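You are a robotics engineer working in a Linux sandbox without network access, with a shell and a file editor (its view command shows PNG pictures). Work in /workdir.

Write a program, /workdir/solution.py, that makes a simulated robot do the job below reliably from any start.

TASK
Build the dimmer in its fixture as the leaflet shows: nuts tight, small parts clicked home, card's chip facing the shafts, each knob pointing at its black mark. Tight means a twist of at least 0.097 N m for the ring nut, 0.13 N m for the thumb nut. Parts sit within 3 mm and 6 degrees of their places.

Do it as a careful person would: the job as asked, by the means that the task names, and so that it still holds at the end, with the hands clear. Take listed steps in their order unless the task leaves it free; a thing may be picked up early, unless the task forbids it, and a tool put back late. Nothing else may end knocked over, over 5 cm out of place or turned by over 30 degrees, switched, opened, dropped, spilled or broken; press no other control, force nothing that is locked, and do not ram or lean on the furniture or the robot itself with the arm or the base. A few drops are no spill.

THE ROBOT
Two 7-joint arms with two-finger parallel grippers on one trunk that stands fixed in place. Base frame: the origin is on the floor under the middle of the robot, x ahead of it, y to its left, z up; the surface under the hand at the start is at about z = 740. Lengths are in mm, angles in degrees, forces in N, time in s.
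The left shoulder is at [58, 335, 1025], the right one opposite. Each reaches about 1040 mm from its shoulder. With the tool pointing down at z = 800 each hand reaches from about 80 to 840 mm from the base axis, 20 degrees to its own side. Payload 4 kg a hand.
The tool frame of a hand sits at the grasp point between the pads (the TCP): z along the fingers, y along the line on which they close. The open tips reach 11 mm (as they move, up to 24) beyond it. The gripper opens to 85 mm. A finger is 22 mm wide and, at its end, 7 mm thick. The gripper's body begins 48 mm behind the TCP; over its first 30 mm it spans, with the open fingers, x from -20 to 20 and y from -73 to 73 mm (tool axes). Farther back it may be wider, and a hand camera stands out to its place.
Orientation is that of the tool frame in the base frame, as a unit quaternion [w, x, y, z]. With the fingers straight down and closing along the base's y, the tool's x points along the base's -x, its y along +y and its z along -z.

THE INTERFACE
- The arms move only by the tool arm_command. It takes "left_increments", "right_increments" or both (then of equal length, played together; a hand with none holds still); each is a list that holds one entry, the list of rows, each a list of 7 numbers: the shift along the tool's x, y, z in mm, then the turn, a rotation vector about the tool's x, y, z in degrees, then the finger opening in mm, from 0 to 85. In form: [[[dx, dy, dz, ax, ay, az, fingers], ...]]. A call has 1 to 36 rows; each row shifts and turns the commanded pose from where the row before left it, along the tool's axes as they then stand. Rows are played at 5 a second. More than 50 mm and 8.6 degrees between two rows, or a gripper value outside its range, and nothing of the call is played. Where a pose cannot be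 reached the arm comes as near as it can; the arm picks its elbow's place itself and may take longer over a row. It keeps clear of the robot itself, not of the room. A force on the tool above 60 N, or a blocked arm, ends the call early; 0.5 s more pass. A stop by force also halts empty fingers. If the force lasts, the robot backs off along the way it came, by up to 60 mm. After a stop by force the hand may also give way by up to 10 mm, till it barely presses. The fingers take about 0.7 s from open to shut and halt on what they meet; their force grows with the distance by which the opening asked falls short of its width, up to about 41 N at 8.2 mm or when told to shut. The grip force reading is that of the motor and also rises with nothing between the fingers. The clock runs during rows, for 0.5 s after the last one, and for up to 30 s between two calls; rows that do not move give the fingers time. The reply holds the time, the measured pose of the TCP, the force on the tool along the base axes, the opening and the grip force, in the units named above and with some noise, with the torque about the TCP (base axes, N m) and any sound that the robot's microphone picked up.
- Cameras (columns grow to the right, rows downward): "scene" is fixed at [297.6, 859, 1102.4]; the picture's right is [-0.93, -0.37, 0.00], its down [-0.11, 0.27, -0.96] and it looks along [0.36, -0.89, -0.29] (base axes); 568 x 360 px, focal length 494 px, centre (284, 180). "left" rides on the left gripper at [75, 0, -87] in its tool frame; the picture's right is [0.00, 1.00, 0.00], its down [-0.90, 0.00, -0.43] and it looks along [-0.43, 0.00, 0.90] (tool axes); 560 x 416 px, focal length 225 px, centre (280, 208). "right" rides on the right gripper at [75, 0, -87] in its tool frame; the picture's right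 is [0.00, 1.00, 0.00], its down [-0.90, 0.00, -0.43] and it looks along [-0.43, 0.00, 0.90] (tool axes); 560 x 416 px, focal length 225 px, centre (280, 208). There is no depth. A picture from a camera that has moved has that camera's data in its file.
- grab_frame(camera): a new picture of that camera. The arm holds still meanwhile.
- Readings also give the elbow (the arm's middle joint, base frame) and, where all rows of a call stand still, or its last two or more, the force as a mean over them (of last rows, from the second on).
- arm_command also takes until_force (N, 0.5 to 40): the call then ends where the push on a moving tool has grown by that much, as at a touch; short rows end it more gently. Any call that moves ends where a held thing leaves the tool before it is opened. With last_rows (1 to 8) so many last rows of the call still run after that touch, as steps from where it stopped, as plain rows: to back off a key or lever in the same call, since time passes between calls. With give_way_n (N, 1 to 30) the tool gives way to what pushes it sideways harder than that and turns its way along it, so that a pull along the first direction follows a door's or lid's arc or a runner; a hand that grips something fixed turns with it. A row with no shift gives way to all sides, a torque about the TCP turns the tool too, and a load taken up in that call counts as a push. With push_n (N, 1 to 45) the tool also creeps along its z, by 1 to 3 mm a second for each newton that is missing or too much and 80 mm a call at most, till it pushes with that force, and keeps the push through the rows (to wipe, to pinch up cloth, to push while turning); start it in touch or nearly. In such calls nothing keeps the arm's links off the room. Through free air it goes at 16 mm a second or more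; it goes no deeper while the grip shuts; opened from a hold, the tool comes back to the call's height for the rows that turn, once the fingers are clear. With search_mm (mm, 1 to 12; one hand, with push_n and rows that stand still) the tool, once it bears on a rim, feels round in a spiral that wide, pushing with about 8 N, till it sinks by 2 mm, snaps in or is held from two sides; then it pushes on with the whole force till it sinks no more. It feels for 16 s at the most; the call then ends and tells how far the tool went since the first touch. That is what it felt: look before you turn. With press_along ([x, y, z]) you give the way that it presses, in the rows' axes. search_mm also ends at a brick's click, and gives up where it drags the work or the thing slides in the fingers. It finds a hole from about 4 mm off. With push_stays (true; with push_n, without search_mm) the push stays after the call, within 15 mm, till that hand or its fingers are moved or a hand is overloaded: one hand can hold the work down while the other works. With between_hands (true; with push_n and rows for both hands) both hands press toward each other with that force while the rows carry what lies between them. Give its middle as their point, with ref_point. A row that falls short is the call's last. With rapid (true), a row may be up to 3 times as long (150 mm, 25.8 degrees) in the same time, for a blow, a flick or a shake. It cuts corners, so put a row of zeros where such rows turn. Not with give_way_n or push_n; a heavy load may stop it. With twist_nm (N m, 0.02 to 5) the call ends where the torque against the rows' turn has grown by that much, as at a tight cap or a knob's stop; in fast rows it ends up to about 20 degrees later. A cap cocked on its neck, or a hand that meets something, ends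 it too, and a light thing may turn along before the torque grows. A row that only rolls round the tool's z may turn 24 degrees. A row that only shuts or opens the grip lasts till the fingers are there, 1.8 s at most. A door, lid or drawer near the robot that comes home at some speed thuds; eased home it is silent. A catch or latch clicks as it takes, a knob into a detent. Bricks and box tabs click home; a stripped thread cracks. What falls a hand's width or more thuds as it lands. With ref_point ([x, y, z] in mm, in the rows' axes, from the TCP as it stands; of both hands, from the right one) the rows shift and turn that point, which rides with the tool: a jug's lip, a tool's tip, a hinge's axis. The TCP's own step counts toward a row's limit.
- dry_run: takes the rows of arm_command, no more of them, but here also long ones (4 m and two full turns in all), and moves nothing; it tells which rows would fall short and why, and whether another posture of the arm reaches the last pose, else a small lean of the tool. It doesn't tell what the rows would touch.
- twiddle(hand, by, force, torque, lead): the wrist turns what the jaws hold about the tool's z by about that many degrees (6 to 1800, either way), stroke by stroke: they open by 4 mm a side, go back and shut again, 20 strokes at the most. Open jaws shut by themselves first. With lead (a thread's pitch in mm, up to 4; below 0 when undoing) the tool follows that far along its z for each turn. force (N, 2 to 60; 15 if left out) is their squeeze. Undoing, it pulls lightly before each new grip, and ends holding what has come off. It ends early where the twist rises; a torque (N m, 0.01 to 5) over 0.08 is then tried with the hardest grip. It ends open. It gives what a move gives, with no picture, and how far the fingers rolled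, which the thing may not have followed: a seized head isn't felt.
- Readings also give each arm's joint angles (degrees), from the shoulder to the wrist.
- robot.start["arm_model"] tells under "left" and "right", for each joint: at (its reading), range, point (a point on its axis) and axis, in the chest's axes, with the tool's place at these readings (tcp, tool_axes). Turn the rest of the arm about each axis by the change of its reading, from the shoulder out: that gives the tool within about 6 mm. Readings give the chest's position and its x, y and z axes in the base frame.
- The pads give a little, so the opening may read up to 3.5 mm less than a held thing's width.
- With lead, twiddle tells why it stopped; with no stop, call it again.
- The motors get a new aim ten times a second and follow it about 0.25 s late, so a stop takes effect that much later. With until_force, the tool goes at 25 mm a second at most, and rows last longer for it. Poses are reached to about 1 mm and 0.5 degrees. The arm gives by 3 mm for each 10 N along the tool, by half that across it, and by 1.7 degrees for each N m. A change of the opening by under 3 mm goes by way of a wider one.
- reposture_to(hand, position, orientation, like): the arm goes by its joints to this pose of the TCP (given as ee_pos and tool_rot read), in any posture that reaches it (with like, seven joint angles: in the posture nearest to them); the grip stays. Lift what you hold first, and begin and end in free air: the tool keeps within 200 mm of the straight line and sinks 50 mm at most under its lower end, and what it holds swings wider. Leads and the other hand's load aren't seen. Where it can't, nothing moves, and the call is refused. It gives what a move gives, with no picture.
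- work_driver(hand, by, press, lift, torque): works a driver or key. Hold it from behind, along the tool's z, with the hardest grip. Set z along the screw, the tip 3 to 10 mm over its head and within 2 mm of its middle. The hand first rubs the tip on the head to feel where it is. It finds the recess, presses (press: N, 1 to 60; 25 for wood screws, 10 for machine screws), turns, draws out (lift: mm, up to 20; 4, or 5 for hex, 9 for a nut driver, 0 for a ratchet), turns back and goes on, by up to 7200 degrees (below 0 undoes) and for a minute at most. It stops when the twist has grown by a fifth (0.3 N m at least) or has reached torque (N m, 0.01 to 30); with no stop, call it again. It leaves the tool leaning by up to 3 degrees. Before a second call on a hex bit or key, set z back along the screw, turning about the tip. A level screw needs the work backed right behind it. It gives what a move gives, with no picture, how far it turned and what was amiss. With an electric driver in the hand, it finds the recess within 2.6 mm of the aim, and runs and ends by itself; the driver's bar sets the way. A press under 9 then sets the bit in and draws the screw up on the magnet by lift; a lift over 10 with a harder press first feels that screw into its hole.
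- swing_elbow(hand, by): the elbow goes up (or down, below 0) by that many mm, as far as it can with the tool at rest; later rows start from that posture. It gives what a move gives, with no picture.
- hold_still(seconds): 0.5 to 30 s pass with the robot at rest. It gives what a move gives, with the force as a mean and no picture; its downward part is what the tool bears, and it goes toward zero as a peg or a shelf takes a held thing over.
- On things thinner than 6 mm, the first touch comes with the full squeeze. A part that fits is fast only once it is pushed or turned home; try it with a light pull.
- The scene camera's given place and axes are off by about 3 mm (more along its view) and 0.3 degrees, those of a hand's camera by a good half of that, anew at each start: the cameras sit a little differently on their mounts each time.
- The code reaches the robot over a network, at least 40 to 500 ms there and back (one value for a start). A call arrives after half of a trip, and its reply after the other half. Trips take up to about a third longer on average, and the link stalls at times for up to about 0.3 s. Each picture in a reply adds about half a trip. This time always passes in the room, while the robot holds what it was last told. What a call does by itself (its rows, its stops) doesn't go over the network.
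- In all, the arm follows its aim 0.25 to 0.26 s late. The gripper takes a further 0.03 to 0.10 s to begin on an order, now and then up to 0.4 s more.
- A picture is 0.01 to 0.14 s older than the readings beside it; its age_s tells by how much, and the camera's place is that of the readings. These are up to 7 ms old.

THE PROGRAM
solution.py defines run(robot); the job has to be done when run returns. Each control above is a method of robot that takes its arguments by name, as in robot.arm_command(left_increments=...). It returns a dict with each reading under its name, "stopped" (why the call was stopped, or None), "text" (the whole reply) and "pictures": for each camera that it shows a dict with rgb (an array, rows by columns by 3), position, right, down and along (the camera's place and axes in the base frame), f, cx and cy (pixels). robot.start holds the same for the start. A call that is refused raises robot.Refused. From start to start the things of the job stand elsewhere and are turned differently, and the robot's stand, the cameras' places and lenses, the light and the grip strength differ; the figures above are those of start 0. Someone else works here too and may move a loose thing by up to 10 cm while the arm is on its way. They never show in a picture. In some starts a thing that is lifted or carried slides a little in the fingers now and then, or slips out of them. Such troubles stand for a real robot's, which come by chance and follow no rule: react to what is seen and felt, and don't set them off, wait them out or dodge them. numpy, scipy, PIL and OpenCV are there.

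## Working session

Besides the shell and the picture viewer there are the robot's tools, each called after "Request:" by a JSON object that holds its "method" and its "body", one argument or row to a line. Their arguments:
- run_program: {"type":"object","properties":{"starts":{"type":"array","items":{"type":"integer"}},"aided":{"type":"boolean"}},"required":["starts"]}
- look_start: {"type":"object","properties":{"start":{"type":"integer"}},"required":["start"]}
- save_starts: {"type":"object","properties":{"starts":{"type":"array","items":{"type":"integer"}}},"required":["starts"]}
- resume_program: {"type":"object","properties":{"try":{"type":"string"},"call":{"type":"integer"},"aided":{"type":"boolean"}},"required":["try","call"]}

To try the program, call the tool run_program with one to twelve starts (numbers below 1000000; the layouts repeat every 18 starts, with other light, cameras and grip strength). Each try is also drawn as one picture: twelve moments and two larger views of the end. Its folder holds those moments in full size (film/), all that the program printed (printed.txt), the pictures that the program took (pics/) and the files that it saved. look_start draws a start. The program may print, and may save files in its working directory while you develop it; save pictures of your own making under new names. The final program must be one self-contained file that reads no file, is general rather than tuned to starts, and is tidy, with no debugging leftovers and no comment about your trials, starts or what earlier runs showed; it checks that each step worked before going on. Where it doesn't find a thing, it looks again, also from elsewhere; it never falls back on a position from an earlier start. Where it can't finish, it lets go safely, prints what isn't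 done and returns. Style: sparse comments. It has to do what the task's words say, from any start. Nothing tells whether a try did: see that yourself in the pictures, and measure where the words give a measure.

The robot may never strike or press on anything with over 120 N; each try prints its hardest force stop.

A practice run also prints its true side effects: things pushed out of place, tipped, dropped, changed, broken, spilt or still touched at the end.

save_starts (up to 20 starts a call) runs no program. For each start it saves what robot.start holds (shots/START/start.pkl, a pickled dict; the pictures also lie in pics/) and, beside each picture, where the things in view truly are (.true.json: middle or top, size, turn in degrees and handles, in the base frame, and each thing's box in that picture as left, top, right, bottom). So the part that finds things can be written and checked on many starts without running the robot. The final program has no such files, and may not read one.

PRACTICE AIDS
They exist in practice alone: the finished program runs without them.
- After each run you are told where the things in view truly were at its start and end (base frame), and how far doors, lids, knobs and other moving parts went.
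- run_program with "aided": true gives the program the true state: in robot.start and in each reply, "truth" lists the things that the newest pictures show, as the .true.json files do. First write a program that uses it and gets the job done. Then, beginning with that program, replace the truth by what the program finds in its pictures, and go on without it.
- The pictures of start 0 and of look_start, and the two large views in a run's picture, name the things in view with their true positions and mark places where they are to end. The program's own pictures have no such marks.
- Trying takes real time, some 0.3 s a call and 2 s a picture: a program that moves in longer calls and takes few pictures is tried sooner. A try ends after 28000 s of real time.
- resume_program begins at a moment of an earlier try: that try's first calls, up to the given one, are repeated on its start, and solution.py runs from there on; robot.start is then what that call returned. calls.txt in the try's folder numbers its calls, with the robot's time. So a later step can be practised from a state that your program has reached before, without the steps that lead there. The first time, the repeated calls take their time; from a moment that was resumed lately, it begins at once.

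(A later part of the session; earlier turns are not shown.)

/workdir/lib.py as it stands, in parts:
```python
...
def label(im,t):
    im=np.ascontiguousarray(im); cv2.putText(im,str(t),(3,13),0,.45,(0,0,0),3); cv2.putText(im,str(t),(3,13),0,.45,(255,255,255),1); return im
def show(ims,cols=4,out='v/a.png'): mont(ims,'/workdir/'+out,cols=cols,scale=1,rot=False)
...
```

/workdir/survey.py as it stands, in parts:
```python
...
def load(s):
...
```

```bash
cd /workdir && cat src/a_core.py src/b_shapes.py
```

```text
"""Builds the four-channel dimmer in its fixture. Lengths in mm, angles in degrees, forces in N."""
import dataclasses
import functools
import itertools

import cv2
import numpy as np
from scipy.spatial.transform import Rotation

X, Y, Z = np.eye(3)
FLIP = np.diag([-1.0, 1.0, -1.0])


class Trouble(Exception):
    """A step did not work."""


# ---------------------------------------------------------------- geometry

def rot(v):
    return cv2.Rodrigues(np.radians(np.asarray(v, float)))[0]


def rotvec(R):
    return Rotation.from_matrix(R[:3, :3]).as_rotvec(degrees=True)


def pose(p=(0, 0, 0), R=np.eye(3)):
    T = np.eye(4)
    T[:3, :3], T[:3, 3] = R, p
    return T


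def flat(x, y, z, yaw=0.0):
    return pose((x, y, z), rot(Z * yaw))


def inv(T):
    return pose(-T[:3, :3].T @ T[:3, 3], T[:3, :3].T)


def apply(T, P):
    return np.asarray(P, float) @ T[:3, :3].T + T[:3, 3]


def shifted(T, d):
    return pose(T[:3, 3] + d, T[:3, :3])


def unit(v):
    return v / (np.linalg.norm(v, axis=-1, keepdims=True) + 1e-9)


def wrap(a):
    return (a + 180) % 360 - 180


def heading(v):
    return np.degrees(np.arctan2(v[1], v[0]))


def around(angles):
    a = np.radians(angles)
    return np.stack([np.cos(a), np.sin(a), 0 * a], -1)


def between(a, b):
    return np.degrees(np.arccos(np.clip(unit(a) @ unit(b), -1, 1)))


def swing(a, b):
    """The shortest rotation vector that takes direction a to b."""
    return unit(np.cross(a, b)) * between(a, b)


def downward(p, yaw=0.0, lean=0.0, toward=0.0):
    """A tool pose with the fingers down, their tips leaning in the direction toward."""
    return pose(p, rot(rot(Z * toward) @ -Y * lean) @ rot(Z * yaw) @ FLIP)


def tip_depth(opening):
    """How far the finger tips reach beyond the TCP."""
    return np.sqrt(57.1 ** 2 - (opening / 2 - 4.9) ** 2) - 32.4


# ---------------------------------------------------------------- arms

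UPPER_ARM, FOREARM, HAND = 420.8, 314.4, 309.5
REACH = 729.0


class Arm:
    def __init__(self, robot, name):
        self.robot, self.name = robot, name
        self.side = 1 if name == "left" else -1
        chest = np.array(robot.start["chest position"], float)
        joints = np.array(robot.start["arm_model"][name]["point"], float)
        self.shoulder = chest + [joints[0, 0], joints[0, 1], joints[1, 2]]
        self.fingers = 85.0
        self.read(robot.start)
        self.aim = self.now

    def read(self, reply):
        w, x, y, z = reply[self.name + "_tool_rot"]
        self.now = pose(reply[self.name + "_ee_pos"], Rotation.from_quat([x, y, z, w]).as_matrix())
        self.winding = -self.side * reply[self.name + "_joint angles"][6]
        self.width = reply[self.name + "_width"]
        self.force = np.array(reply[self.name + "_force"], float)
        self.reply = reply
        return reply

    @property
    def at(self):
        return self.now[:3, 3]

    def bearing(self, p):
        return heading(p - self.shoulder)

    def stretch(self, T):
        return np.linalg.norm(T[:3, 3] - HAND * T[:3, 2] - self.shoulder)

    def wrist_angles(self, T):
        """Bend of the wrist and roll of the hand (0 in mid range), with the elbow up and a little out."""
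        span = T[:3, 3] - HAND * T[:3, 2] - self.shoulder
        d, along = np.linalg.norm(span), unit(span)
        a = min((UPPER_ARM ** 2 - FOREARM ** 2 + d * d) / (2 * d), UPPER_ARM)
        up = rot(along * -12 * self.side) @ unit(Z - along * along[2])
        forearm = span - a * along - np.sqrt(UPPER_ARM ** 2 - a * a) * up
        seen = T[:3, :3].T @ forearm
        return between(forearm, T[:3, 2]), heading(seen)

    def reaches(self, T, limit=REACH):
        if not 330 < self.stretch(T) <= limit:
            return False
        bend, roll = self.wrist_angles(T)
        return 18 < bend < 110 and abs(roll) < 163

    def eased(self, T, limit=REACH - 4):
        """T, leaned just enough to be within reach."""
        axis = rot(Z * self.bearing(T[:3, 3])) @ -Y
        for lean in range(60):
            out = pose(T[:3, 3], rot(axis * lean) @ T[:3, :3])
            if self.stretch(out) <= limit:
                break
        return out

    def split(self, T, winding=0.0):
        """T's orientation as a lean and a yaw, the yaw counted along the roll joint's range."""
        lean = swing(-Z, T[:3, 2])
        yaw = heading((rot(-lean) @ T[:3, :3] @ FLIP)[:, 0])
        middle = self.bearing(T[:3, 3]) + 180 + winding + wrap(self.wrist_angles(T)[1] - winding)
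        return lean, middle + wrap(yaw - middle)

    def rows(self, targets, fingers=None, speed=45.0, rest=0):
        """Rows along straight lines through the targets, from the commanded pose."""
        self.fingers = self.fingers if fingers is None else float(np.clip(fingers, 0, 85))
        rows, last = [], self.aim
        lean1, yaw1 = self.split(last, self.winding)
        for T in targets:
            lean0, yaw0, (lean1, yaw1) = lean1, yaw1, self.split(T)
            if np.linalg.norm(rotvec(inv(last) @ T)) < 12 and np.linalg.norm(T[:2, 3] - last[:2, 3]) < 30:
                yaw1 = yaw0 + wrap(yaw1 - yaw0)
            turn = np.hypot(np.linalg.norm(lean1 - lean0), yaw1 - yaw0)
            start = last[:3, 3]
            n = int(np.ceil(max(np.linalg.norm(T[:3, 3] - start) / speed, turn / 7.5, 0.1)))
            for s in np.arange(1, n + 1) / n:
                R = rot(lean0 + s * (lean1 - lean0)) @ rot(Z * (yaw0 + s * (yaw1 - yaw0))) @ FLIP
                here = pose(start + s * (T[:3, 3] - start), R)
                step = inv(last) @ here
                rows.append([*map(float, step[:3, 3]), *map(float, rotvec(step)), self.fingers])
                last = here
        return rows + [self.still()] * rest

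    def still(self):
        return [0.0] * 6 + [self.fingers]

    def follow(self, rows, reply, free=True):
        """Keeps track of the commanded pose, which the tool misses by a little each time."""
        self.read(reply)
        for row in rows:
            self.aim = self.aim @ pose(row[:3], rot(row[3:6]))
        miss = inv(self.aim) @ self.now
        far, turn = self.error(self.aim)
        if "on the row's line" in reply["text"] and any(rows[0][:3]):
            way = unit(np.array(rows[0][:3]))
            self.aim = self.aim @ pose(way * (way @ miss[:3, 3]))
        elif not free or reply["stopped"] or "now the measured" in reply["text"]:
            self.aim = self.now
        elif np.linalg.norm(self.force) < 3 and not any(rows[-1][:6]):
            share = 0.35 if far < 2 and turn < 1 else 0.8
            self.aim = self.aim @ pose(share * miss[:3, 3], rot(share * rotvec(miss)))

    def play(self, rows, **options):
        for i in range(0, len(rows), 36):
            reply = self.robot.arm_command(**{self.name + "_increments": [rows[i:i + 36]]}, **options)
            self.follow(rows[i:i + 36], reply, not {"push_n", "give_way_n"} & set(options))
            if reply["stopped"]:
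                break
        return self.reply

    def go(self, *targets, fingers=None, speed=45.0, rest=0, **options):
        return self.play(self.rows(targets, fingers, speed, rest), **options)

    def error(self, T):
        return np.linalg.norm(T[:3, 3] - self.at), np.linalg.norm(rotvec(inv(self.now) @ T))


def together(moves, rest=0):
    """Plays the rows of both arms at once; moves maps each arm to its rows."""
    n = max(map(len, moves.values())) + rest
    for i in range(0, n, 36):
        piece = {arm: (rows + [arm.still()] * n)[i:min(i + 36, n)] for arm, rows in moves.items()}
        reply = next(iter(moves)).robot.arm_command(**{arm.name + "_increments": [piece[arm]] for arm in moves})
        for arm in moves:
            arm.follow(piece[arm], reply)
        if reply["stopped"]:
            break
    return reply


# ---------------------------------------------------------------- shapes

class Shape:
    """Edges to look for, and the boxes and upright cylinders that hide them or stand in the way."""

    def __init__(self, step=2.0):
        self.step = step
        self.points, self.tangents, self.radii = np.zeros((0, 3)), np.zeros((0, 3)), np.zeros(0)
        self.boxes, self.cylinders = np.zeros((0, 6)), np.zeros((0, 5))

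    def edge(self, points, tangents, radius=0.0):
        self.points = np.vstack([self.points, points])
        self.tangents = np.vstack([self.tangents, np.broadcast_to(tangents, points.shape)])
        self.radii = np.append(self.radii, np.broadcast_to(radius, len(points)))
        return self

    def line(self, a, b, radius=0.0):
        a, b = np.array(a, float), np.array(b, float)
        n = int(np.clip(np.linalg.norm(b - a) / self.step - 1, 1, 24))
        return self.edge(np.linspace(a, b, n + 2)[1:-1], unit(b - a), radius)

    def rod(self, a, b, radius):
        return self.line(a, b, radius).line(a, b, -radius)

    def frame(self, x, y, hx, hy, z):
        for s in (-1, 1):
            self.line((x + s * hx, y - hy, z), (x + s * hx, y + hy, z))
            self.line((x - hx, y + s * hy, z), (x + hx, y + s * hy, z))
        return self

    def circle(self, x, y, z, r, span=180):
        n = int(max(8, np.radians(2 * span) * r / self.step))
        out = around(span * ((2 * np.arange(n) + 1) / n - 1))
        return self.edge((x, y, z) + r * out, np.cross(Z, out))

    def box(self, x, y, hx, hy, z0, z1, edges="top"):
        self.boxes = np.vstack([self.boxes, [x, y, (z0 + z1) / 2, hx, hy, (z1 - z0) / 2]])
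        if "top" in edges:
            self.frame(x, y, hx, hy, z1)
        if "foot" in edges:
            self.frame(x, y, hx, hy, z0)
        if "sides" in edges:
            for a, b in itertools.product((-hx, hx), (-hy, hy)):
                self.line((x + a, y + b, z0), (x + a, y + b, z1))
        return self

    def cylinder(self, x, y, r, z0, z1, edges="top sides"):
        self.cylinders = np.vstack([self.cylinders, [x, y, (z0 + z1) / 2, r, (z1 - z0) / 2]])
        if "top" in edges:
            self.circle(x, y, z1, r)
        if "foot" in edges:
            self.circle(x, y, z0, r)
        if "sides" in edges:
            self.rod((x, y, z0), (x, y, z1), r)
        return self

    def outline(self, eye):
        """The edge points, those of round sides moved out to where the eye sees them."""
        return self.points + unit(np.cross(self.tangents, self.points - eye)) * self.radii[:, None]

    def hides(self, eye, P, margin=-0.35):
        D = eye - P
        D = np.where(abs(D) < 1e-6, 1e-6, D)[:, None]
        off = self.boxes[:, :3] - P[:, None]
        half = np.maximum(self.boxes[:, 3:] + margin, 0.05)
        a, b = (off - half) / D, (off + half) / D
        hit = (np.maximum(np.minimum(a, b).max(2), 0) < np.minimum(np.maximum(a, b).min(2), 1)).any(1)
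        off = self.cylinders[:, :3] - P[:, None]
        r, half = self.cylinders[:, 3] + margin, self.cylinders[:, 4] + margin
        dd, od = (D[..., :2] ** 2).sum(2), (off * D)[..., :2].sum(2)
        chord = np.sqrt(np.maximum(od * od - dd * ((off[..., :2] ** 2).sum(2) - r * r), 0))
        a, b = (off[..., 2] - half) / D[..., 2], (off[..., 2] + half) / D[..., 2]
        enter = np.maximum(np.maximum((od - chord) / dd, np.minimum(a, b)), 0)
        return hit | (enter < np.minimum((od + chord) / dd, np.maximum(a, b))).any(1)

    def distance(self, P):
        """From each point to the nearest solid; below 0 inside."""
        out = abs(P[:, None] - self.boxes[:, :3]) - self.boxes[:, 3:]
        off = P[:, None] - self.cylinders[:, :3]
        rim = np.stack([np.hypot(off[..., 0], off[..., 1]), abs(off[..., 2])], 2) - self.cylinders[:, 3:]
        return np.hstack([np.linalg.norm(np.maximum(d, 0), axis=2) + np.minimum(d.max(2), 0)
                          for d in (out, rim)]).min(1)

    def skin(self):
        """Points along the rims and corners of the solids."""
        rims = Shape(3.0)
        for x, y, z, hx, hy, hz in self.boxes:
            rims.box(x, y, hx, hy, z - hz, z + hz, "top foot sides")
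            rims.edge((x, y, z) + CORNERS * (hx, hy, hz), Z)
        for x, y, z, r, hz in self.cylinders:
            rims.cylinder(x, y, r, z - hz, z + hz, "top foot")
        return rims.points

    def radius(self):
        return np.linalg.norm(self.skin[:, :2], axis=1).max()


CORNERS = np.array(list(itertools.product((-1.0, 1.0), repeat=3)))


@functools.lru_cache(maxsize=None)
def gripper(opening):
    """The hand in its tool frame."""
    shape, half, tip = Shape(), opening / 2, tip_depth(opening)
    for s in (-1, 1):
        shape.box(0, s * (half + 3.5), 11, 3.5, tip - 38, tip, "")
        shape.box(0, s * (half + 7), 11, 7, tip - 38, tip - 24, "")
        shape.box(0, s * (half + 14), 18, 14, tip - 56, tip - 38, "")
    shape.box(0, 0, 20, 52 + half / 2, -80, tip - 56, "")
    return shape.box(0, 0, 42, 60, -200, -78, "").box(70, 0, 28, 25, -120, -97, "")


CHANNELS = {"red": 60.0, "yellow": 20.0, "green": -20.0, "blue": -60.0}
SHAFT_X, LENS_X, STUD_Y = -10.0, 18.0, 100.0
PINS = ((17, 78), (-17, 78), (17, -70), (-17, -78))


def fixture_shape():
    shape = Shape(5.0).box(0, 0, 49.5, 144.3, 0, 6).box(0, 0, 37.7, 123.5, 6, 12).box(0, 0, 28.8, 114.6, 12, 14)
    for x, y in itertools.product((-40, 40), (-135, 135)):
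        shape.circle(x, y, 7.4, 3)
    for x, y in PINS:
        shape.cylinder(x, y, 3.4, 14, 20).cylinder(x, y, 1.6, 20, 27, "")
    for y in (-STUD_Y, STUD_Y):
        shape.cylinder(0, y, 4.25, 14, 42).cylinder(0, y, 2.0, 42, 57, "")
    return shape


def board_shape():
    shape = Shape(3.5).box(0, 0, 24, 85, 0, 1.6)
    for x, y in PINS:
        shape.circle(x, y, 1.6, 2)
    for y in CHANNELS.values():
        shape.box(SHAFT_X, y, 8.3, 8.3, 1.6, 13, "").cylinder(SHAFT_X, y, 8.25, 13, 21.8, "top")
        shape.cylinder(SHAFT_X, y, 3.8, 21.8, 35.5, "sides").cylinder(SHAFT_X, y, 3, 35.5, 49)
    shape.box(13, 40, 10.3, 12.5, 1.6, 8.5).box(13, 0, 3.8, 15, 1.6, 8.4).frame(13, 0, 1.5, 12.8, 8.4)
    return shape.box(13, -28, 6, 3, 1.6, 9, "").box(13, -52, 6, 3, 1.6, 9, "")


def cover_shape():
    shape = Shape(4.0).box(0, 0, 29, 113, 0, 30, "top foot sides")
    for y in CHANNELS.values():
        shape.circle(SHAFT_X, y, 30, 4.2).circle(SHAFT_X, y, 30, 11.75, 125).circle(SHAFT_X, y, 30, 13.8, 125)
        shape.circle(LENS_X, y, 30, 3.9).circle(LENS_X, y, 30, 6.6).circle(LENS_X, y, 30, 8.9)
    return shape.circle(0, STUD_Y, 30, 3).circle(0, -STUD_Y, 30, 3)


def tray_shape():
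    shape = Shape(3.0).box(0, 0, 45, 90, 0, 4).box(25, 45, 3.8, 15, 4, 11)
    for y in (-67.5, -22.5, 22.5, 67.5):
        shape.cylinder(-25, y, 7.2, 4, 9.5, "top").circle(-25, y, 9.5, 4.1)
    return shape.box(25, -33, 6, 3, 4, 15, "").box(25, -57, 6, 3, 4, 15, "")


FIXTURE, BOARD, COVER, TRAY = fixture_shape(), board_shape(), cover_shape(), tray_shape()
RELAY = Shape().box(0, 0, 7.5, 9.5, 0, 18, "top foot sides")
CARD = Shape().box(0, 0, 0.8, 12, 0, 19, "top sides").box(-1.8, 0, 1, 6, 9, 17, "")
FUSE = Shape().box(0, 0, 3, 16, -3, 3, "").rod((0, -16, 0), (0, 16, 0), 3)
THUMB_NUT = Shape().cylinder(0, 0, 8.7, 4, 12, "top foot sides").cylinder(0, 0, 5, 0, 4, "").circle(0, 0, 12, 2.7)
RING_NUT = Shape(1.5).cylinder(0, 0, 7.3, 0, 9, "top foot sides").circle(0, 0, 9, 4.1)
LENS = Shape(1.5).cylinder(0, 0, 6, 6, 15, "foot sides").cylinder(0, 0, 3.3, 0, 6, "foot sides")
KNOB = Shape().cylinder(0, 0, 10.2, 0, 18, "top foot sides")
```

```bash
cd /workdir && cat src/c_vision.py src/d_plan.py src/z_dev.py
```

```text
# ---------------------------------------------------------------- pictures

HUES = {"red": (-28, 35, 0.25), "orange": (-62, -28, 0.25), "yellow": (-108, -62, 0.14), "green": (-168, -108, 0.2),
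        "blue": (95, 138, 0.3), "bench": (138, 185, 0.16)}
LABEL = {name: k for k, name in enumerate(["other", "pale", "dark", "hidden", *HUES])}


def camera_pose(picture):
    u, _, vt = np.linalg.svd(np.stack([picture["right"], picture["down"], picture["along"]], 1))
    return pose(picture["position"], u @ vt)


class Eye:
    """A hand's camera: its given mount, and how it truly sits and magnifies."""

    def __init__(self, picture, tool):
        self.mounts = [inv(tool) @ camera_pose(picture)]
        self.errors = np.zeros(7)

    @property
    def mount(self):
        turns = [rotvec(inv(self.mounts[0]) @ T) for T in self.mounts]
        return pose(np.median([T[:3, 3] for T in self.mounts], 0), self.mounts[0][:3, :3] @ rot(np.median(turns, 0)))


class View:
    def __init__(self, eye, picture, opening=None):
        self.eye, self.rgb, self.opening, self.on_hand = eye, picture["rgb"], opening, opening is not None
        self.given, self.given_f = camera_pose(picture), picture["f"]
        self.centre = np.array([picture["cx"], picture["cy"]]) - 0.5
        self.tool = self.given @ inv(eye.mount)
        self.size = np.array(self.rgb.shape[1::-1])

    @property
    def camera(self):
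        return self.given @ pose(self.eye.errors[:3], rot(self.eye.errors[3:6]))

    @property
    def f(self):
        return self.given_f * (1 + self.eye.errors[6] / 100)

    def smooth(self):
        return cv2.GaussianBlur(self.rgb.astype(np.float32), (0, 0), 0.6)

    def edges(self):
        """For eight directions, how clearly (0 to 255) an edge runs across it at each pixel."""
        gx, gy = (cv2.Sobel(self.smooth, cv2.CV_32F, k, 1 - k, scale=1 / 8) for k in (1, 0))
        xx, xy, yy = (gx * gx).sum(2), (gx * gy).sum(2), (gy * gy).sum(2)
        steep = [np.sqrt(np.maximum(xx * c * c + xy * 2 * c * s + yy * s * s, 0))
                 for c, s in around(np.arange(8) * 22.5)[:, :2].astype(np.float32)]
        return np.stack([cv2.GaussianBlur(255 * np.maximum(steep[k] - steep[k - 4], 0) / (steep[k] + 8), (0, 0), 0.8)
                         .astype(np.uint8) for k in range(8)])

    def labels(self):
        """The colour class of each pixel, with the light's cast taken from the blue bench."""
        r, g, b = cv2.split(np.log(self.smooth + 8))
        red, blue = r - g, b - g
        bench = (abs(red + 0.37) < 0.13) & (abs(blue - 0.21) < 0.1) & (g > 4.2)
        if bench.sum() > 3000:
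            red, blue = red - 0.35 - np.median(red[bench]), blue + 0.21 - np.median(blue[bench])
        hue, strength = np.degrees(np.arctan2(blue, red)), np.hypot(red, blue)
        labels = np.where(strength < 0.14, LABEL["pale"], 0).astype(np.uint8)
        for name, (low, high, least) in HUES.items():
            labels[((hue - low) % 360 < high - low) & (strength > least)] = LABEL[name]
        labels[(labels == LABEL["bench"]) & (blue > 0.37)] = LABEL["blue"]
        labels[self.smooth.max(2) < 42] = LABEL["dark"]
        for box in gripper(round(self.opening)).boxes[:-2] if self.on_hand else ():
            corners = self.project(apply(self.tool, box[:3] + CORNERS * (box[3:] + 0.5)))
            cv2.fillConvexPoly(labels, cv2.convexHull(np.rint(corners).astype(np.int32)), LABEL["hidden"])
        return labels

    def project(self, P):
        Q = apply(inv(self.camera), P)
        return self.centre + self.f * Q[..., :2] / np.maximum(Q[..., 2:], 1)

    def meets(self, pixels, z):
        """Where the rays through these pixels reach the height z."""
        q = (np.asarray(pixels, float) - self.centre) / self.f
        rays = np.concatenate([q, np.ones(q.shape[:-1] + (1,))], -1) @ self.camera[:3, :3].T
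        return self.camera[:3, 3] + rays * (z - self.camera[2, 3]) / np.minimum(rays[..., 2:], -1e-3)

    def shows(self, P, others=(), margin=0.7):
        """Which points lie in the picture, hidden neither by the hand nor by the other things."""
        u, eye = self.project(P), self.camera[:3, 3]
        ok = ((u > 4) & (u < self.size - 5)).all(1)
        hand = [(gripper(round(self.opening)), self.tool, margin)] if self.on_hand else []
        for shape, T, grown in hand + [(*other, -0.35) for other in others]:
            ok &= ~shape.hides(apply(inv(T), eye), apply(inv(T), P), grown)
        return ok

    def visible(self, shape, T, others=()):
        """The shape's edge points in sight, their pixels and the edges' normals in the picture."""
        P = apply(T, shape.outline(apply(inv(T), self.camera[:3, 3])))
        ok = self.shows(P, [(shape, T), *others])
        P, u = P[ok], self.project(P[ok])
        along = unit(self.project(P + 0.1 * shape.tangents[ok] @ T[:3, :3].T) - u)
        return P, u, along[:, ::-1] * (-1, 1)

    def match(self, shape, T, reach, others=()):
        """For each edge point: how it moves the edge in the picture, how far off the found edge is, its weight."""
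        P, u, normal = self.visible(shape, T, others)
        if not len(P):
            return P, P, np.zeros(0), np.zeros(0)
        s = np.arange(-reach - 1, reach + 1.01, 0.25)
        profile = 0
        for k in (-1, 0, 1):
            q = ((u + k * normal[:, ::-1] * (1, -1))[:, None] + s[:, None] * normal[:, None]).astype(np.float32)
            profile = profile + cv2.remap(self.smooth, q[..., 0], q[..., 1], cv2.INTER_CUBIC,
                                          borderMode=cv2.BORDER_REPLICATE) / 3
        steep, s = np.linalg.norm(profile[:, 4:] - profile[:, :-4], axis=2), s[3:-3]
        a, b, c = steep[:, :-2], steep[:, 1:-1], steep[:, 2:]
        score = b * ((b >= a) & (b > c)) * np.exp(-0.85 * (s / reach) ** 2)
        best = np.arange(len(P)), score.argmax(1)
        off = s[best[1]] + 0.125 * (a - c)[best] / np.minimum((a - 2 * b + c)[best], -1e-6)
        weight = np.clip((b[best] - 3) / 17, 0, 1) * (score[best] > 0)
        slope = np.stack([((self.project(P + 0.01 * axis) - u) * normal).sum(1) * 100 for axis in (X, Y, Z)], 1)
        return P, slope, np.clip(off, -reach, reach), weight


def motion_rows(frame, P, slope):
    """How shifts and turns in this frame move the edges."""
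    P, slope = apply(inv(frame), P), slope @ frame[:3, :3]
    return np.hstack([slope, np.radians(np.cross(P, slope))])


def robust_step(J, off, weight, x, loose, reach):
    prior, step = 0.25 / (np.asarray(loose, float) + 1e-4) ** 2, np.zeros(len(x))
    for k in range(8):
        w = weight / (1 + ((J @ step - off) / (reach * (0.6 if k < 2 else 0.25))) ** 2)
        step = np.linalg.solve(J.T @ (J * w[:, None]) + np.diag(prior), J.T @ (w * off) - prior * x)
    return step


def support(shape, T, views, others=()):
    """The share of the edge points in sight that lie on an edge, and their number."""
    found = [view.match(shape, T, 2.0, others)[2:] for view in views]
    off, weight = map(np.concatenate, zip(*found))
    return (np.minimum(3 * weight, 1) * np.exp(-off ** 2)).sum() / (len(off) + 4), len(off)


STANDING = (20, 20, 0, 0, 0, 20)


def fit(shape, T, views, loose=STANDING, reaches=(3, 2.5, 2, 1.5, 1.5), frame=None, others=(), start=None):
    """Moves the shape onto the pictures' edges; loose tells how freely it may shift and turn in the frame."""
    frame = T if frame is None else frame
    first = np.eye(4) if start is None else inv(frame) @ start @ inv(T) @ frame
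    x = np.concatenate([first[:3, 3], rotvec(first)])
    for reach in reaches:
        moved = frame @ pose(x[:3], rot(x[3:]))
        P, slope, off, weight = map(np.concatenate, zip(*[view.match(shape, moved @ inv(frame) @ T, reach, others)
                                                          for view in views]))
        x += robust_step(motion_rows(pose(moved[:3, 3], frame[:3, :3]), P, slope), off, weight, x, loose, reach)
    return frame @ pose(x[:3], rot(x[3:])) @ inv(frame) @ T


def grid(span, step, axes=(X, Y)):
    ticks = np.arange(-int(span / step), int(span / step) + 1) * step
    return np.array(list(itertools.product(ticks, repeat=len(axes)))) @ np.array(axes)


def sweep(shape, poses, shifts, views, others=()):
    """The shifted pose whose edges the pictures show best, and its score."""
    best = -1.0, poses[0]
    for T in poses:
        total, count = np.zeros(len(shifts)), 4
        for view in views:
            P, _, normal = view.visible(shape, T, others)
            thin = len(P) // 250 + 1
            u = np.rint(view.project(P[::thin] + shifts[:, None])).astype(int).clip(0, view.size - 1)
            way = np.rint(heading(normal[::thin].T) / 22.5).astype(int) % 8
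            total += view.edges[way, u[..., 1], u[..., 0]].sum(1) * (thin / 255)
            count += len(P)
        if total.max() / count > best[0]:
            best = total.max() / count, shifted(T, shifts[total.argmax()])
    return best[1], best[0]


def turned(T, angles):
    return [pose(T[:3, 3], rot(Z * a) @ T[:3, :3]) for a in angles]


def calibrate(eye, T, views, others=()):
    """Finds the camera's errors and the fixture's pose together, from views on all sides of it."""
    first, x = T, np.concatenate([np.zeros(6), eye.errors])
    loose = (10, 10, 3, 0.05, 0.05, 3, 2, 2, 2, 0.4, 0.4, 0.4, 1)
    for reach in (5, 4, 3, 3, 2, 2, 1.5, 1.5, 1.5):
        rows = []
        for view in views:
            P, slope, off, weight = view.match(FIXTURE, T, reach, others)
            Q = apply(inv(view.camera), P)
            zoom = ((slope @ view.camera[:3, :2]) * Q[:, :2]).sum(1) / 100
            rows.append((np.column_stack([motion_rows(T, P, slope), -motion_rows(view.camera, P, slope), zoom]),
                         off, weight))
        x += robust_step(*map(np.concatenate, zip(*rows)), x, loose, reach)
        T, eye.errors = first @ pose(x[:3], rot(x[3:6])), x[6:].copy()
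    return T


# ---------------------------------------------------------------- grips

@dataclasses.dataclass
class Grip:
    tool: np.ndarray
    width: float
    cost: float


def grips(places, width, low, yaws, pitches=range(-30, 31, 5), cost=0.0):
    """Tool poses in a part's frame whose lowest finger corner is at the height low."""
    found = []
    for (x, y), yaw, pitch in itertools.product(places, yaws, pitches):
        R = rot(Z * yaw) @ FLIP @ rot(Y * pitch)
        tip = np.array([x, y, low + 11 * abs(R[2, 0])]) + R[:, 0] * 10 * R[2, 0]
        found.append(Grip(pose(tip - tip_depth(width) * R[:, 2], R), width, cost + abs(pitch) / 5))
    return found


def clearance(P, others, enough=8.0):
    """The least distance from the points to these things, up to enough."""
    least = enough
    for shape, T in others:
        Q = apply(inv(T), P)
        Q = Q[((Q > shape.skin.min(0) - enough) & (Q < shape.skin.max(0) + enough)).all(1)]
        if len(Q):
            least = min(least, shape.distance(Q).min())
    return least
import pickle as _pk, os as _os, time as _tm
np.set_printoptions(precision=2, suppress=True, linewidth=200)
_out = open('out.txt', 'w')
def say(*a): print(*a, file=_out, flush=True)
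def six(T): return np.concatenate([T[:3, 3], rotvec(T)])
class Recorder:
    def __init__(s, robot, n=0):
        s.robot, s.start, s.Refused, s.n, s.pics = robot, robot.start, robot.Refused, n, 0
        s.file = open('calls.pkl', 'wb'); _pk.dump(('start', {}, robot.start), s.file); s.file.flush(); s.truth = {}
    def __getattr__(s, name):
        def call(**kw):
            try: r = getattr(s.robot, name)(**kw)
            except s.Refused as e:
                say('   REFUSED', name, e); _pk.dump((name, kw, str(e)), s.file); raise
            s.n += 1
            keep = dict(r)
            if r.get('pictures'): keep['pictures'] = {c: {**p, 'rgb': cv2.imencode('.png', p['rgb'][..., ::-1])[1]} for c, p in r['pictures'].items()}
            _pk.dump((name, kw, keep), s.file); s.file.flush()
            opt = ' '.join(f'{k[0]}{len(v[0])}' if k.endswith('increments') else f'{k}={v}' for k, v in kw.items() if k not in ('position', 'orientation'))
            line = f'   #{s.n} {name[:3]} {opt}'
            if name == 'grab_frame': line += f' pic{s.pics}'; s.pics += 1
            hands = [h for h in ('left', 'right') if h + '_increments' in kw or kw.get('hand') == h]
            if 't' in r:
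                line += f" t={r['t']}"
                for h in hands if len(hands) == 1 else []: line += f" {r[h+'_ee_pos']} F{r[h+'_force']} w{r[h+'_width']} g{r[h+'_grasp_force']}"
            if r.get('stopped'): line += ' STOP ' + str(r['stopped'])
            extra = [l for l in r.get('text', '').split('\n') if l.strip() and not l.startswith(('left_', 'right_', 't:', 'chest', 'left ', 'right ')) and l != r.get('stopped') and l not in str(r.get('stopped'))]
            if name != 'grab_frame' and extra: line += ' | ' + ' | '.join(extra)
            say(line.replace('the force on the tool changed by as much as was asked', 'force').replace("; the commanded pose now lies on the row's line, as far along as the tool got", ' [line]').replace('; the commanded pose is now the measured one', ' [meas]').replace('stopped in ', '').replace(' (right hand)', '').replace(' (left hand)', ''))
            return r
        return call
```

```bash
cd /workdir && cat e1.py e4.py lib.py survey.py pm.py t2.py; ls runs; ls shots/0 shots/0/pics
```

```text
def look(arm):
    r=arm.robot.grab_frame(camera=arm.name); p=r['pictures'][arm.name]; arm.truth=r.get('truth')
    arm.eye.mounts.append(inv(arm.now)@camera_pose(p))
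    return View(arm.eye,p,arm.width)
def settle(arm,T,tol=.35,tries=4,**kw):
    for i in range(tries):
        arm.go(T,rest=2,**kw); e=six(inv(T)@arm.now); say('      err',e)
        if np.linalg.norm(e[:2])<tol and abs(e[2])<2*tol and np.linalg.norm(e[3:])<.5: break
def park(arm,F): return downward((F[0,3]-120,F[1,3]+400*arm.side,900),arm.side*170)
def save(rb,arms,**st):
    _pk.dump(dict(st,n=rb.n,start={k:rb.start[k] for k in ('arm_model','chest position')},arms={a.name:(a.eye.mounts,a.eye.errors,a.fixture,a.fingers) for a in arms}),open(f'state{rb.n}.pkl','wb')); say('SAVED',rb.n)
def load(robot,path,n=None):
    st=_pk.load(open(path,'rb')); st['n']=n or st['n']; robot.start.update({k:v for k,v in st['start'].items() if k not in robot.start}); rb=Recorder(robot,st['n']); arms=[]
    for h in ('left','right'):
        a=Arm(rb,h); a.eye=Eye.__new__(Eye); a.eye.mounts,a.eye.errors,a.fixture,a.fingers=st['arms'][h]; arms.append(a)
    return rb,arms[0],arms[1],st
def setup(robot):
    rb=Recorder(robot); L,R=Arm(rb,'left'),Arm(rb,'right'); tr={}
    def note(T):
        for t in T or []:
            if t['name'] not in tr: tr[t['name']]=[]
            if all(np.hypot(*(np.array(t['centre'][:2])-q[:2,3]))>5 for q in tr[t['name']]): tr[t['name']].append(flat(*t['centre'][:2],t['foot_top_z'][0],t['yaw']+90))
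    note(robot.start['truth'])
    c=tr['red driver card'][0][:3,3]; F=flat(c[0]-24,c[1]+225,740); fx,fy=F[:2,3]
    for a in (L,R): a.eye=Eye(robot.start['pictures'][a.name],a.now)
    together({a:a.rows([a.eased(downward((fx-50,fy+215*a.side,900),a.side*10))]) for a in (L,R)},rest=2)
    for a in (L,R): look(a); note(a.truth)
    for a,b in ((R,L),(L,R)):
        s=a.side; V=[]
        for i,G in enumerate([downward((fx+30,fy+50*s,835),0,30),downward((fx+20,fy+50*s,850),0,0),downward((fx-10,fy+40*s,850),s*90,0),downward((fx-30,fy+50*s,850),s*179,12)]):
            G=a.eased(G)
            if i==0: together({a:a.rows([G]),b:b.rows([park(b,F)])},rest=2)
            else: a.go(G,rest=2)
            V.append(look(a)); note(a.truth)
        T,sc=sweep(FIXTURE,turned(F,(-2,0,2)),grid(6,1.5),V); a.fixture=calibrate(a.eye,T,V); say(a.name,six(a.fixture),a.eye.errors,support(FIXTURE,a.fixture,V))
    return rb,L,R,tr
def hover(arm,shape,T,G,opening,up=45,others=()):
    H=shifted(T@G.tool,Z*up); top=max(arm.at[2],850)
    arm.go(pose((*arm.at[:2],top),arm.now[:3,:3]),pose((*H[:2,3],max(top-20,H[2,3])),H[:3,:3]),H,fingers=opening,rest=3)
    v=look(arm); T0=T
    T,sc=sweep(shape,turned(T,(-2,0,2)),grid(5,.8),[v],others); T=fit(shape,T,[v],others=others)
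    say('hover',six(inv(T0)@T),round(sc,2),support(shape,T,[v],others)); return T
def take(arm,shape,T,G,squeeze=9,up=45):
    W=T@G.tool
    settle(arm,shifted(W,Z*8),.5); settle(arm,W,.5,2)
    arm.fingers=max(G.width-squeeze,0); arm.play([arm.still()]*3)
    held=inv(arm.now)@T; say('took',arm.width,six(inv(W)@arm.now))
    return held
def inhand(arm,shape,held,loose,others=()):
    v=look(arm); T=fit(shape,v.tool@held,[v],loose,frame=shifted(v.tool,v.tool[:3,2]*18),others=others)
    h2=inv(v.tool)@T; say('inhand',h2[:3,3]-held[:3,3],rotvec(h2@inv(held)),support(shape,T,[v]),'tool',six(inv(arm.now)@v.tool)); return h2,v
def settle(arm,T,tol=.7,tries=3,**kw):
    for i in range(tries):
        arm.go(T,rest=3,**kw); e=six(inv(T)@arm.now); say('      err',e)
        if arm.reply['stopped'] or np.linalg.norm(e[:2])<tol and abs(e[2])<1.5*tol and np.linalg.norm(e[3:])<.7: break
def take(arm,shape,T,G,fingers=0):
    W=T@G.tool
    settle(arm,shifted(W,Z*6),1,1); settle(arm,W,.8,2)
    arm.fingers=fingers; arm.play([arm.still()]*2)
    held=inv(arm.now)@T; held[1,3]=(inv(G.tool))[1,3]; say('took',arm.width,six(inv(W)@arm.now))
    return held
def choose(arms,G,T,goals,spare,at_pick,at_goal):
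    best=(1e9,None); memo={}
    def cost(a,W,w,others):
        key=(a.name,np.round(W,1).tobytes())
        if key not in memo:
            memo[key]=1e9
            if a.reaches(W) and a.reaches(shifted(W,Z*55)):
                P=apply(W,gripper(round(w+spare)).skin); c=clearance(P[P[:,2]<830],others,5)
                memo[key]=(5-c)**2+(max(abs(a.wrist_angles(W)[1])-100,0)/30)**2+max(0,-(W[1,3]-a.fixture[1,3])*a.side)/100
        return memo[key]
    for g in sorted(G,key=lambda g:g.cost):
        if g.cost>=best[0]: break
        for a in arms:
            c=g.cost+cost(a,T@g.tool,g.width,at_pick)
            if c<best[0]:
                for goal in goals:
                    d=c+cost(a,a.fixture@goal@g.tool,g.width,at_goal)+abs(a.split(a.fixture@goal@g.tool)[1]-a.split(T@g.tool)[1])/300
                    if d<best[0]: best=(d,a,g,goal)
    say('plan',round(best[0],1),best[1].name,'yaw',round(best[1].split(T@best[2].tool)[1]),round(best[1].split(best[3]@best[2].tool)[1]),'w',best[2].width,'pitch',best[2].cost*5)
    return best[1:]
def rise(a,z=850): return pose((*a.aim[:2,3],max(a.aim[2,3],z)),a.aim[:3,:3])
def clear(b):
    P=park(b,b.fixture)
    if b.error(P)[0]>20: b.go(rise(b,870),P,rest=1); assert b.error(P)[0]<10
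def fetch(L,R,shape,G,T,goals,spare,built,fingers=0,at_pick=(),up=45):
    a,g,goal=choose((L,R),G,T,goals,spare,list(at_pick)+built,built); clear(R if a is L else L)
    T=hover(a,shape,T,g,g.width+spare+4,up,at_pick)
    held=take(a,shape,T,g,fingers); goal=a.fixture@goal
    a.go(shifted(a.aim,Z*15),speed=8); top=rise(a,860)
    W=goal@inv(held); a.go(top,pose((*W[:2,3],860),W[:3,:3]),rest=1)
    return a,g,goal,held
def tell(a,goal,held,tag): say(tag,six(inv(goal)@a.now@held),a.force)
def press(a,goal,held,deep,forces):
    for f in forces:
        a.go(shifted(goal@inv(held),-Z*deep),speed=1.5,until_force=f); tell(a,goal,held,f'press {f}')
        a.play([a.still()]*2); tell(a,goal,held,'  rest')
def let_go(a,g,spare,up=45):
    a.aim=a.now; a.fingers=g.width+spare; a.play([a.still()]*2); a.go(shifted(a.aim,Z*up),speed=15,rest=3); return look(a)
def tru(a,name): say([(t['name'],t['centre'],t['yaw'],t['tilt'],t['foot_top_z']) for t in a.truth or [] if name in t['name']])
def probe(a,goal,held,top,low,offs,f=3):
    for d in offs:
        W=shifted(goal@inv(held),np.array([*d,0.])); a.go(shifted(W,Z*top),rest=3); e0=six(inv(goal)@a.now@held)[:3]
        a.go(shifted(W,Z*low),speed=1,until_force=f); say('PROBE',d,e0,'->',six(inv(goal)@a.now@held)[:3],a.force,bool(a.reply['stopped']))
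        a.go(shifted(W,Z*top))
def shove(a,goal,held,depths):
    for d in depths:
        a.go(shifted(goal@inv(held),-Z*d),speed=1,rest=3); tell(a,goal,held,f'SHOVE {d}')
def search(a,goal,held,top,d,push,mm,n=3):
    W=shifted(goal@inv(held),np.array([*d,0.])); a.go(shifted(W,Z*top),rest=3); e0=six(inv(goal)@a.now@held)[:3]; t0=a.reply['t']
    a.play([a.still()]*n,push_n=push,search_mm=mm,press_along=list(map(float,-a.now[2,:3]))); say('SEARCH',d,e0,'->',six(inv(goal)@a.now@held),a.force,round(a.reply['t']-t0,1),str(a.reply['stopped'])[30:90],[l for l in a.reply['text'].split('\n') if not l.startswith(('left','right','t:','chest','stopped'))])
def restore(robot,path,n=None):
    rb,L,R,st=load(robot,path,n); a=L if st.get('h')=='left' else R
    return rb,L,R,st['tr'],a,Grip(*st['g'],0) if 'g' in st else None,st.get('goal'),st.get('held')
def twid(a,goal,held,**kw):
    t0=a.reply['t']; a.read(a.robot.twiddle(hand=a.name,**kw)); a.aim=a.now
    say('TWID',kw,six(inv(goal)@a.now@held),a.force,a.width,round(a.reply['t']-t0,1),a.reply['stopped'],a.reply[a.name+'_joint angles'],[l for l in a.reply['text'].split('\n') if not l.startswith(('left_','right_','t:','chest'))])
def spin(a,goal,held,lead,twist,strokes,w):
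    for k in range(strokes):
        room=a.reply[a.name+" joints allow a turn about the tool's z of"] if a.name+" joints allow a turn about the tool's z of" in a.reply else None
        q=a.reply[a.name+'_joint angles'][6]
        n=int((165-q)//23)
        if n>0:
            a.fingers=w-5; a.play([a.still()]+[[0,0,lead*23/360,0,0,23.,a.fingers]]*n,twist_nm=twist)
            say('SPIN',q,n,six(inv(goal)@a.now@held)[:3],a.force,a.reply[a.name+'_wrist_torque'],a.reply[a.name+'_joint angles'][6],a.reply['t'],room)
            if a.reply['stopped']: return
        q=a.reply[a.name+'_joint angles'][6]; n=int((q+165)//23)
        a.fingers=w+6; a.play([a.still()]+[[0,0,0,0,0,-23.,a.fingers]]*n+[a.still()])
def run(robot):
    rb,L,R,tr,a,g,goal,held=restore(robot,'/workdir/runs/012_start12/state202.pkl',229); F=L.fixture
    built=[(FIXTURE,F),(BOARD,F@flat(0,0,20)),(COVER,F@flat(0,0,14))]
    for shape,at,low,w,tq,name in ((RING_NUT,(-10,60,44),2.5,14.6,.15,'ring'),(THUMB_NUT,(0,100,44),4.5,17.4,.2,'thumb')):
        g=grips([(0,0)],w,low,[250],[0])[0]; goal=F@flat(*at); held=inv(g.tool)
        a.go(shifted(goal@g.tool,Z*45),fingers=w+8); settle(a,shifted(goal@g.tool,Z*8),1,1); settle(a,goal@g.tool)
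        for k in range(2): twid(a,goal,held,by=720,lead=.75,torque=tq); look(a); tru(a,name)
        a.fingers=w+8; a.go(shifted(a.aim,Z*45),speed=15)
    save(rb,(L,R),tr=tr)
    G=grips([(0,0)],12,7,range(0,360,15),[0])
    a,g,goal,held=fetch(L,R,LENS,G,flat(519,-282,740),[flat(18,60,38,y) for y in range(0,360,15)],7,built)
    settle(a,shifted(goal@inv(held),Z*25)); inhand(a,LENS,held,(2,2,0,0,0,0))
    settle(a,shifted(goal@inv(held),Z*9)); save(rb,(L,R),tr=tr,held=held,goal=goal,g=(g.tool,g.width),h=a.name)
    a.go(shifted(goal@inv(held),-Z*3),speed=1.5,until_force=3); tell(a,goal,held,'down'); look(a); tru(a,'red lamp')
    search(a,goal,held,six(inv(goal)@a.now@held)[2]+.5,(0,0),15,2)
    let_go(a,g,6); tru(a,'red lamp'); save(rb,(L,R),tr=tr)
    G=grips([(0,0)],20.4,8,range(0,360,15),[0])
    a,g,goal,held=fetch(L,R,KNOB,G,flat(656,254,740,162),[flat(-10,60,54,135)],7,built)
    settle(a,shifted(goal@inv(held),Z*28)); inhand(a,KNOB,held,(2,2,0,0,0,0))
    settle(a,shifted(goal@inv(held),Z*18)); save(rb,(L,R),tr=tr,held=held,goal=goal,g=(g.tool,g.width),h=a.name)
    a.go(shifted(goal@inv(held),-Z*3),speed=1.5,until_force=3); tell(a,goal,held,'down'); look(a); tru(a,'red knob')
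    search(a,goal,held,six(inv(goal)@a.now@held)[2]+.5,(0,0),15,2)
    let_go(a,g,6); tru(a,'red knob'); save(rb,(L,R),tr=tr)
"""dev: loads src into one namespace + drawing"""
import glob,pickle,os,sys,time
for _f in sorted(glob.glob('/workdir/src/[a-y]*.py')): exec(compile(open(_f).read(),_f,'exec'))
from mont import mont
np.set_printoptions(precision=2,suppress=True,linewidth=160)
def draw(view,items,size=420,pad=12,box=None,others=(),plain=False):
    V=[view.visible(s,T,others) for s,T in items]
    u=np.vstack([v[1] for v in V]); n=np.vstack([v[2] for v in V])
    if box is None:
        uu=u if len(u) else np.vstack([view.project(apply(T,s.points)) for s,T in items])
        lo=uu.min(0)-pad; hi=uu.max(0)+pad
    else: lo,hi=np.array(box[:2],float),np.array(box[2:],float)
    s=size/max(hi-lo); W,H=((hi-lo)*s).astype(int)
    im=cv2.warpAffine(np.ascontiguousarray(view.rgb[...,::-1]),np.array([[s,0,-lo[0]*s],[0,s,-lo[1]*s]]),(int(W),int(H)),flags=cv2.INTER_CUBIC)
    if not plain:
      for a,b in zip((u-lo)*s,n[:,::-1]*(1,-1)): cv2.line(im,tuple(((a-1.5*b)*8).astype(int)),tuple(((a+1.5*b)*8).astype(int)),(255,0,255),1,cv2.LINE_AA,3)
    return im
def label(im,t):
    im=np.ascontiguousarray(im); cv2.putText(im,str(t),(3,13),0,.45,(0,0,0),3); cv2.putText(im,str(t),(3,13),0,.45,(255,255,255),1); return im
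def show(ims,cols=4,out='v/a.png'): mont(ims,'/workdir/'+out,cols=cols,scale=1,rot=False)
def six(T): return np.concatenate([T[:3,3],rotvec(T)])
from lib import *
from truth import truth
STARTS=(0,1,2,3,5,6,9,11,13,14,16,17)
def load(s):
    L=pickle.load(open(f'/workdir/runs/005_start{s}/log.pkl','rb')); tr={}
    for t in truth(s)+[t for l in L for t in l['truth'] or []]: tr[(t['name'],tuple(np.round(np.array(t['centre'][:2])/4)))]=t
    tr=list(tr.values())
    c=[t for t in tr if t['name']=='red driver card'][0]['centre']; F=flat(c[0]-24,c[1]+225,740); V=[]
    for h in ('left','right'):
        ls=[l for l in L if l['h']==h]
        eye=Eye(ls[0]['pic'],ls[0]['now']); eye.mounts=[inv(l['now'])@camera_pose(l['pic']) for l in ls]
        W=[View(eye,l['pic'],l['w']) for l in ls]
        for v,l in zip(W,ls): v.tag=l['tag']; v.h=h
        C=[v for v in W if v.tag=='cal']; calibrate(eye,F,C); V+=W
    return V,tr,F
import sys,glob
from mont import mont
# pm.py run first last [cols] [scale] [crop]
f=sorted(glob.glob(f'/workdir/runs/{sys.argv[1]}/pics/*.png')); f=[x for x in f if not x.split('/')[-1].startswith('000')]
sel=eval('f['+sys.argv[2]+']') if ':' in sys.argv[2] else [f[int(i)] for i in sys.argv[2].split(',')]
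crop=eval(sys.argv[5]) if len(sys.argv)>5 else None
mont(sel,'/workdir/v/a.png',cols=int(sys.argv[3]),scale=float(sys.argv[4]),rot=False,crop=crop); print(len(f))
from lib import *
def calls(run):
    f=open(f'/workdir/runs/{run}/calls.pkl','rb')
    while 1:
        try: yield pickle.load(f)
        except EOFError: return
class Rb: pass
rb=Rb(); rb.start=next(calls('006_start12'))[2]
A={h:Arm(rb,h) for h in('left','right')}
for h in A:
  seen=set(); D=[]
  for run in ('006_start12','008_start12','011_start12','012_start12','006_start16'):
    for name,kw,r in calls(run):
        if isinstance(r,dict) and h+'_ee_pos' in r:
            a=A[h]; a.read(r); q=r[h+'_joint angles']; k=tuple(np.round(np.array(q)/15))
            if k in seen: continue
            seen.add(k); b,roll=a.wrist_angles(a.now); D.append((q[2],q[4],q[5],q[6],b,roll,wrap(roll+q[6]),wrap(roll-q[6]),*(r.get(h+" joints allow a turn about the tool's z of") or (0,0))))
  print(h); print(np.array(sorted(D,key=lambda d:d[3])).round(0))
002_start0
003_start0
005_start0
005_start1
005_start11
005_start13
005_start14
005_start16
005_start17
005_start2
005_start3
005_start5
005_start6
005_start9
006_start12
006_start16
007_start12
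008_start12
009_start12
010_start12
011_start12
012_start12
013_start12
shots/0:
pics
start.pkl

shots/0/pics:
000_left.json
000_left.png
000_left.true.json
000_right.json
000_right.png
000_right.true.json
000_scene.json
000_scene.png
000_scene.true.json
```

View /workdir/start0/pics/000_scene.png

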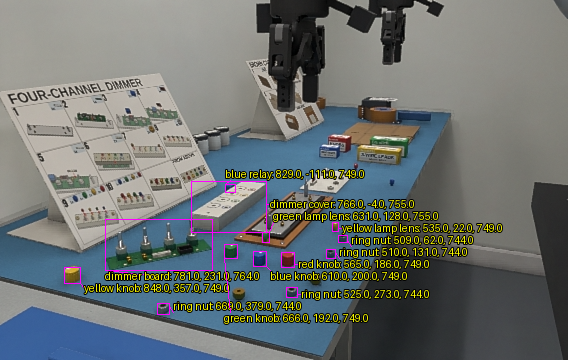

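```bash
cd /workdir && cat mont.py truth.py && cat > t5.py <<'E'
from survey import *
s=int(sys.argv[1]); V,tr,F=load(s)
print([(v.tag,v.h) for v in V])
for t in tr: print(t['name'],t['centre'],t['yaw'],t['foot_top_z'],t.get('size'))
show([label(v.rgb[...,::-1].copy(),v.tag+v.h) for v in V if v.tag!='cal'],cols=2)
E
python t5.py 0
```

```text
import sys,cv2,numpy as np
def mont(files,out,cols=2,scale=1.5,rot=True,crop=None):
    ims=[]
    for f in files:
        im=cv2.imread(f) if isinstance(f,str) else f
        if crop: im=im[crop[1]:crop[3],crop[0]:crop[2]]
        if rot: im=im[::-1,::-1]
        im=cv2.resize(im,None,fx=scale,fy=scale,interpolation=cv2.INTER_CUBIC)
        if isinstance(f,str): cv2.putText(im,f.split('/')[-1][:-4],(3,14),0,0.5,(0,0,255),1)
        ims.append(im)
    H=max(i.shape[0] for i in ims);W=max(i.shape[1] for i in ims)
    ims=[cv2.copyMakeBorder(i,0,H-i.shape[0],0,W-i.shape[1],0) for i in ims]
    while len(ims)%cols: ims.append(ims[0]*0)
    cv2.imwrite(out,np.vstack([np.hstack(ims[i:i+cols]) for i in range(0,len(ims),cols)]))
import json
def truth(s):
    T={}
    for c in ['scene','left','right']:
        for t in json.load(open(f'/workdir/shots/{s}/pics/000_{c}.true.json'))['things']:
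            T[(t['name'],tuple(t['centre']))]=t
    return list(T.values())
[('near', 'left'), ('far', 'left'), ('cal', 'left'), ('cal', 'left'), ('cal', 'left'), ('cal', 'left'), ('near', 'right'), ('far', 'right'), ('cal', 'right'), ('cal', 'right'), ('cal', 'right'), ('cal', 'right')]
dimmer board [781.0, 231.0, 764.0] 49.0 [740.0, 789.0] [170.0, 48.0, 49.0]
dimmer cover [766.0, -4.0, 755.0] 91.0 [740.0, 770.0] [226.0, 58.0, 30.0]
blue relay [829.0, -111.0, 749.0] 87.0 [740.0, 758.0] [19.0, 15.0, 18.0]
red driver card [664.0, -235.0, 753.0] -90.0 [744.0, 763.0] [24.0, 4.0, 19.0]
ceramic fuse [664.0, -325.0, 755.0] -90.0 [752.0, 759.0] [32.0, 6.0, 6.0]
ring nut [669.0, 379.0, 744.0] -116.0 [740.0, 749.0] [15.0, 15.0, 9.0]
red knob [565.0, 186.0, 749.0] -22.0 [740.0, 758.0] [21.0, 21.0, 18.0]
red lamp lens [605.0, -415.0, 749.0] -179.0 [740.0, 758.0] [12.0, 12.0, 18.0]
ring nut [525.0, 273.0, 744.0] -61.0 [740.0, 749.0] [15.0, 15.0, 9.0]
yellow knob [848.0, 357.0, 749.0] 140.0 [740.0, 758.0] [21.0, 21.0, 18.0]
yellow lamp lens [535.0, 22.0, 749.0] -60.0 [740.0, 758.0] [12.0, 12.0, 18.0]
ring nut [510.0, 131.0, 744.0] -62.0 [740.0, 749.0] [15.0, 15.0, 9.0]
green knob [666.0, 192.0, 749.0] 24.0 [740.0, 758.0] [21.0, 21.0, 18.0]
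green lamp lens [631.0, 128.0, 755.0] 157.0 [746.0, 764.0] [12.0, 12.0, 18.0]
ring nut [509.0, 62.0, 744.0] -36.0 [740.0, 749.0] [15.0, 15.0, 9.0]
blue knob [610.0, 200.0, 749.0] 20.0 [740.0, 758.0] [21.0, 21.0, 18.0]
blue lamp lens [487.0, -304.0, 749.0] 173.0 [740.0, 758.0] [12.0, 12.0, 18.0]
thumb nut [589.0, 311.0, 746.0] 163.0 [740.0, 752.0] [18.0, 18.0, 12.0]
```

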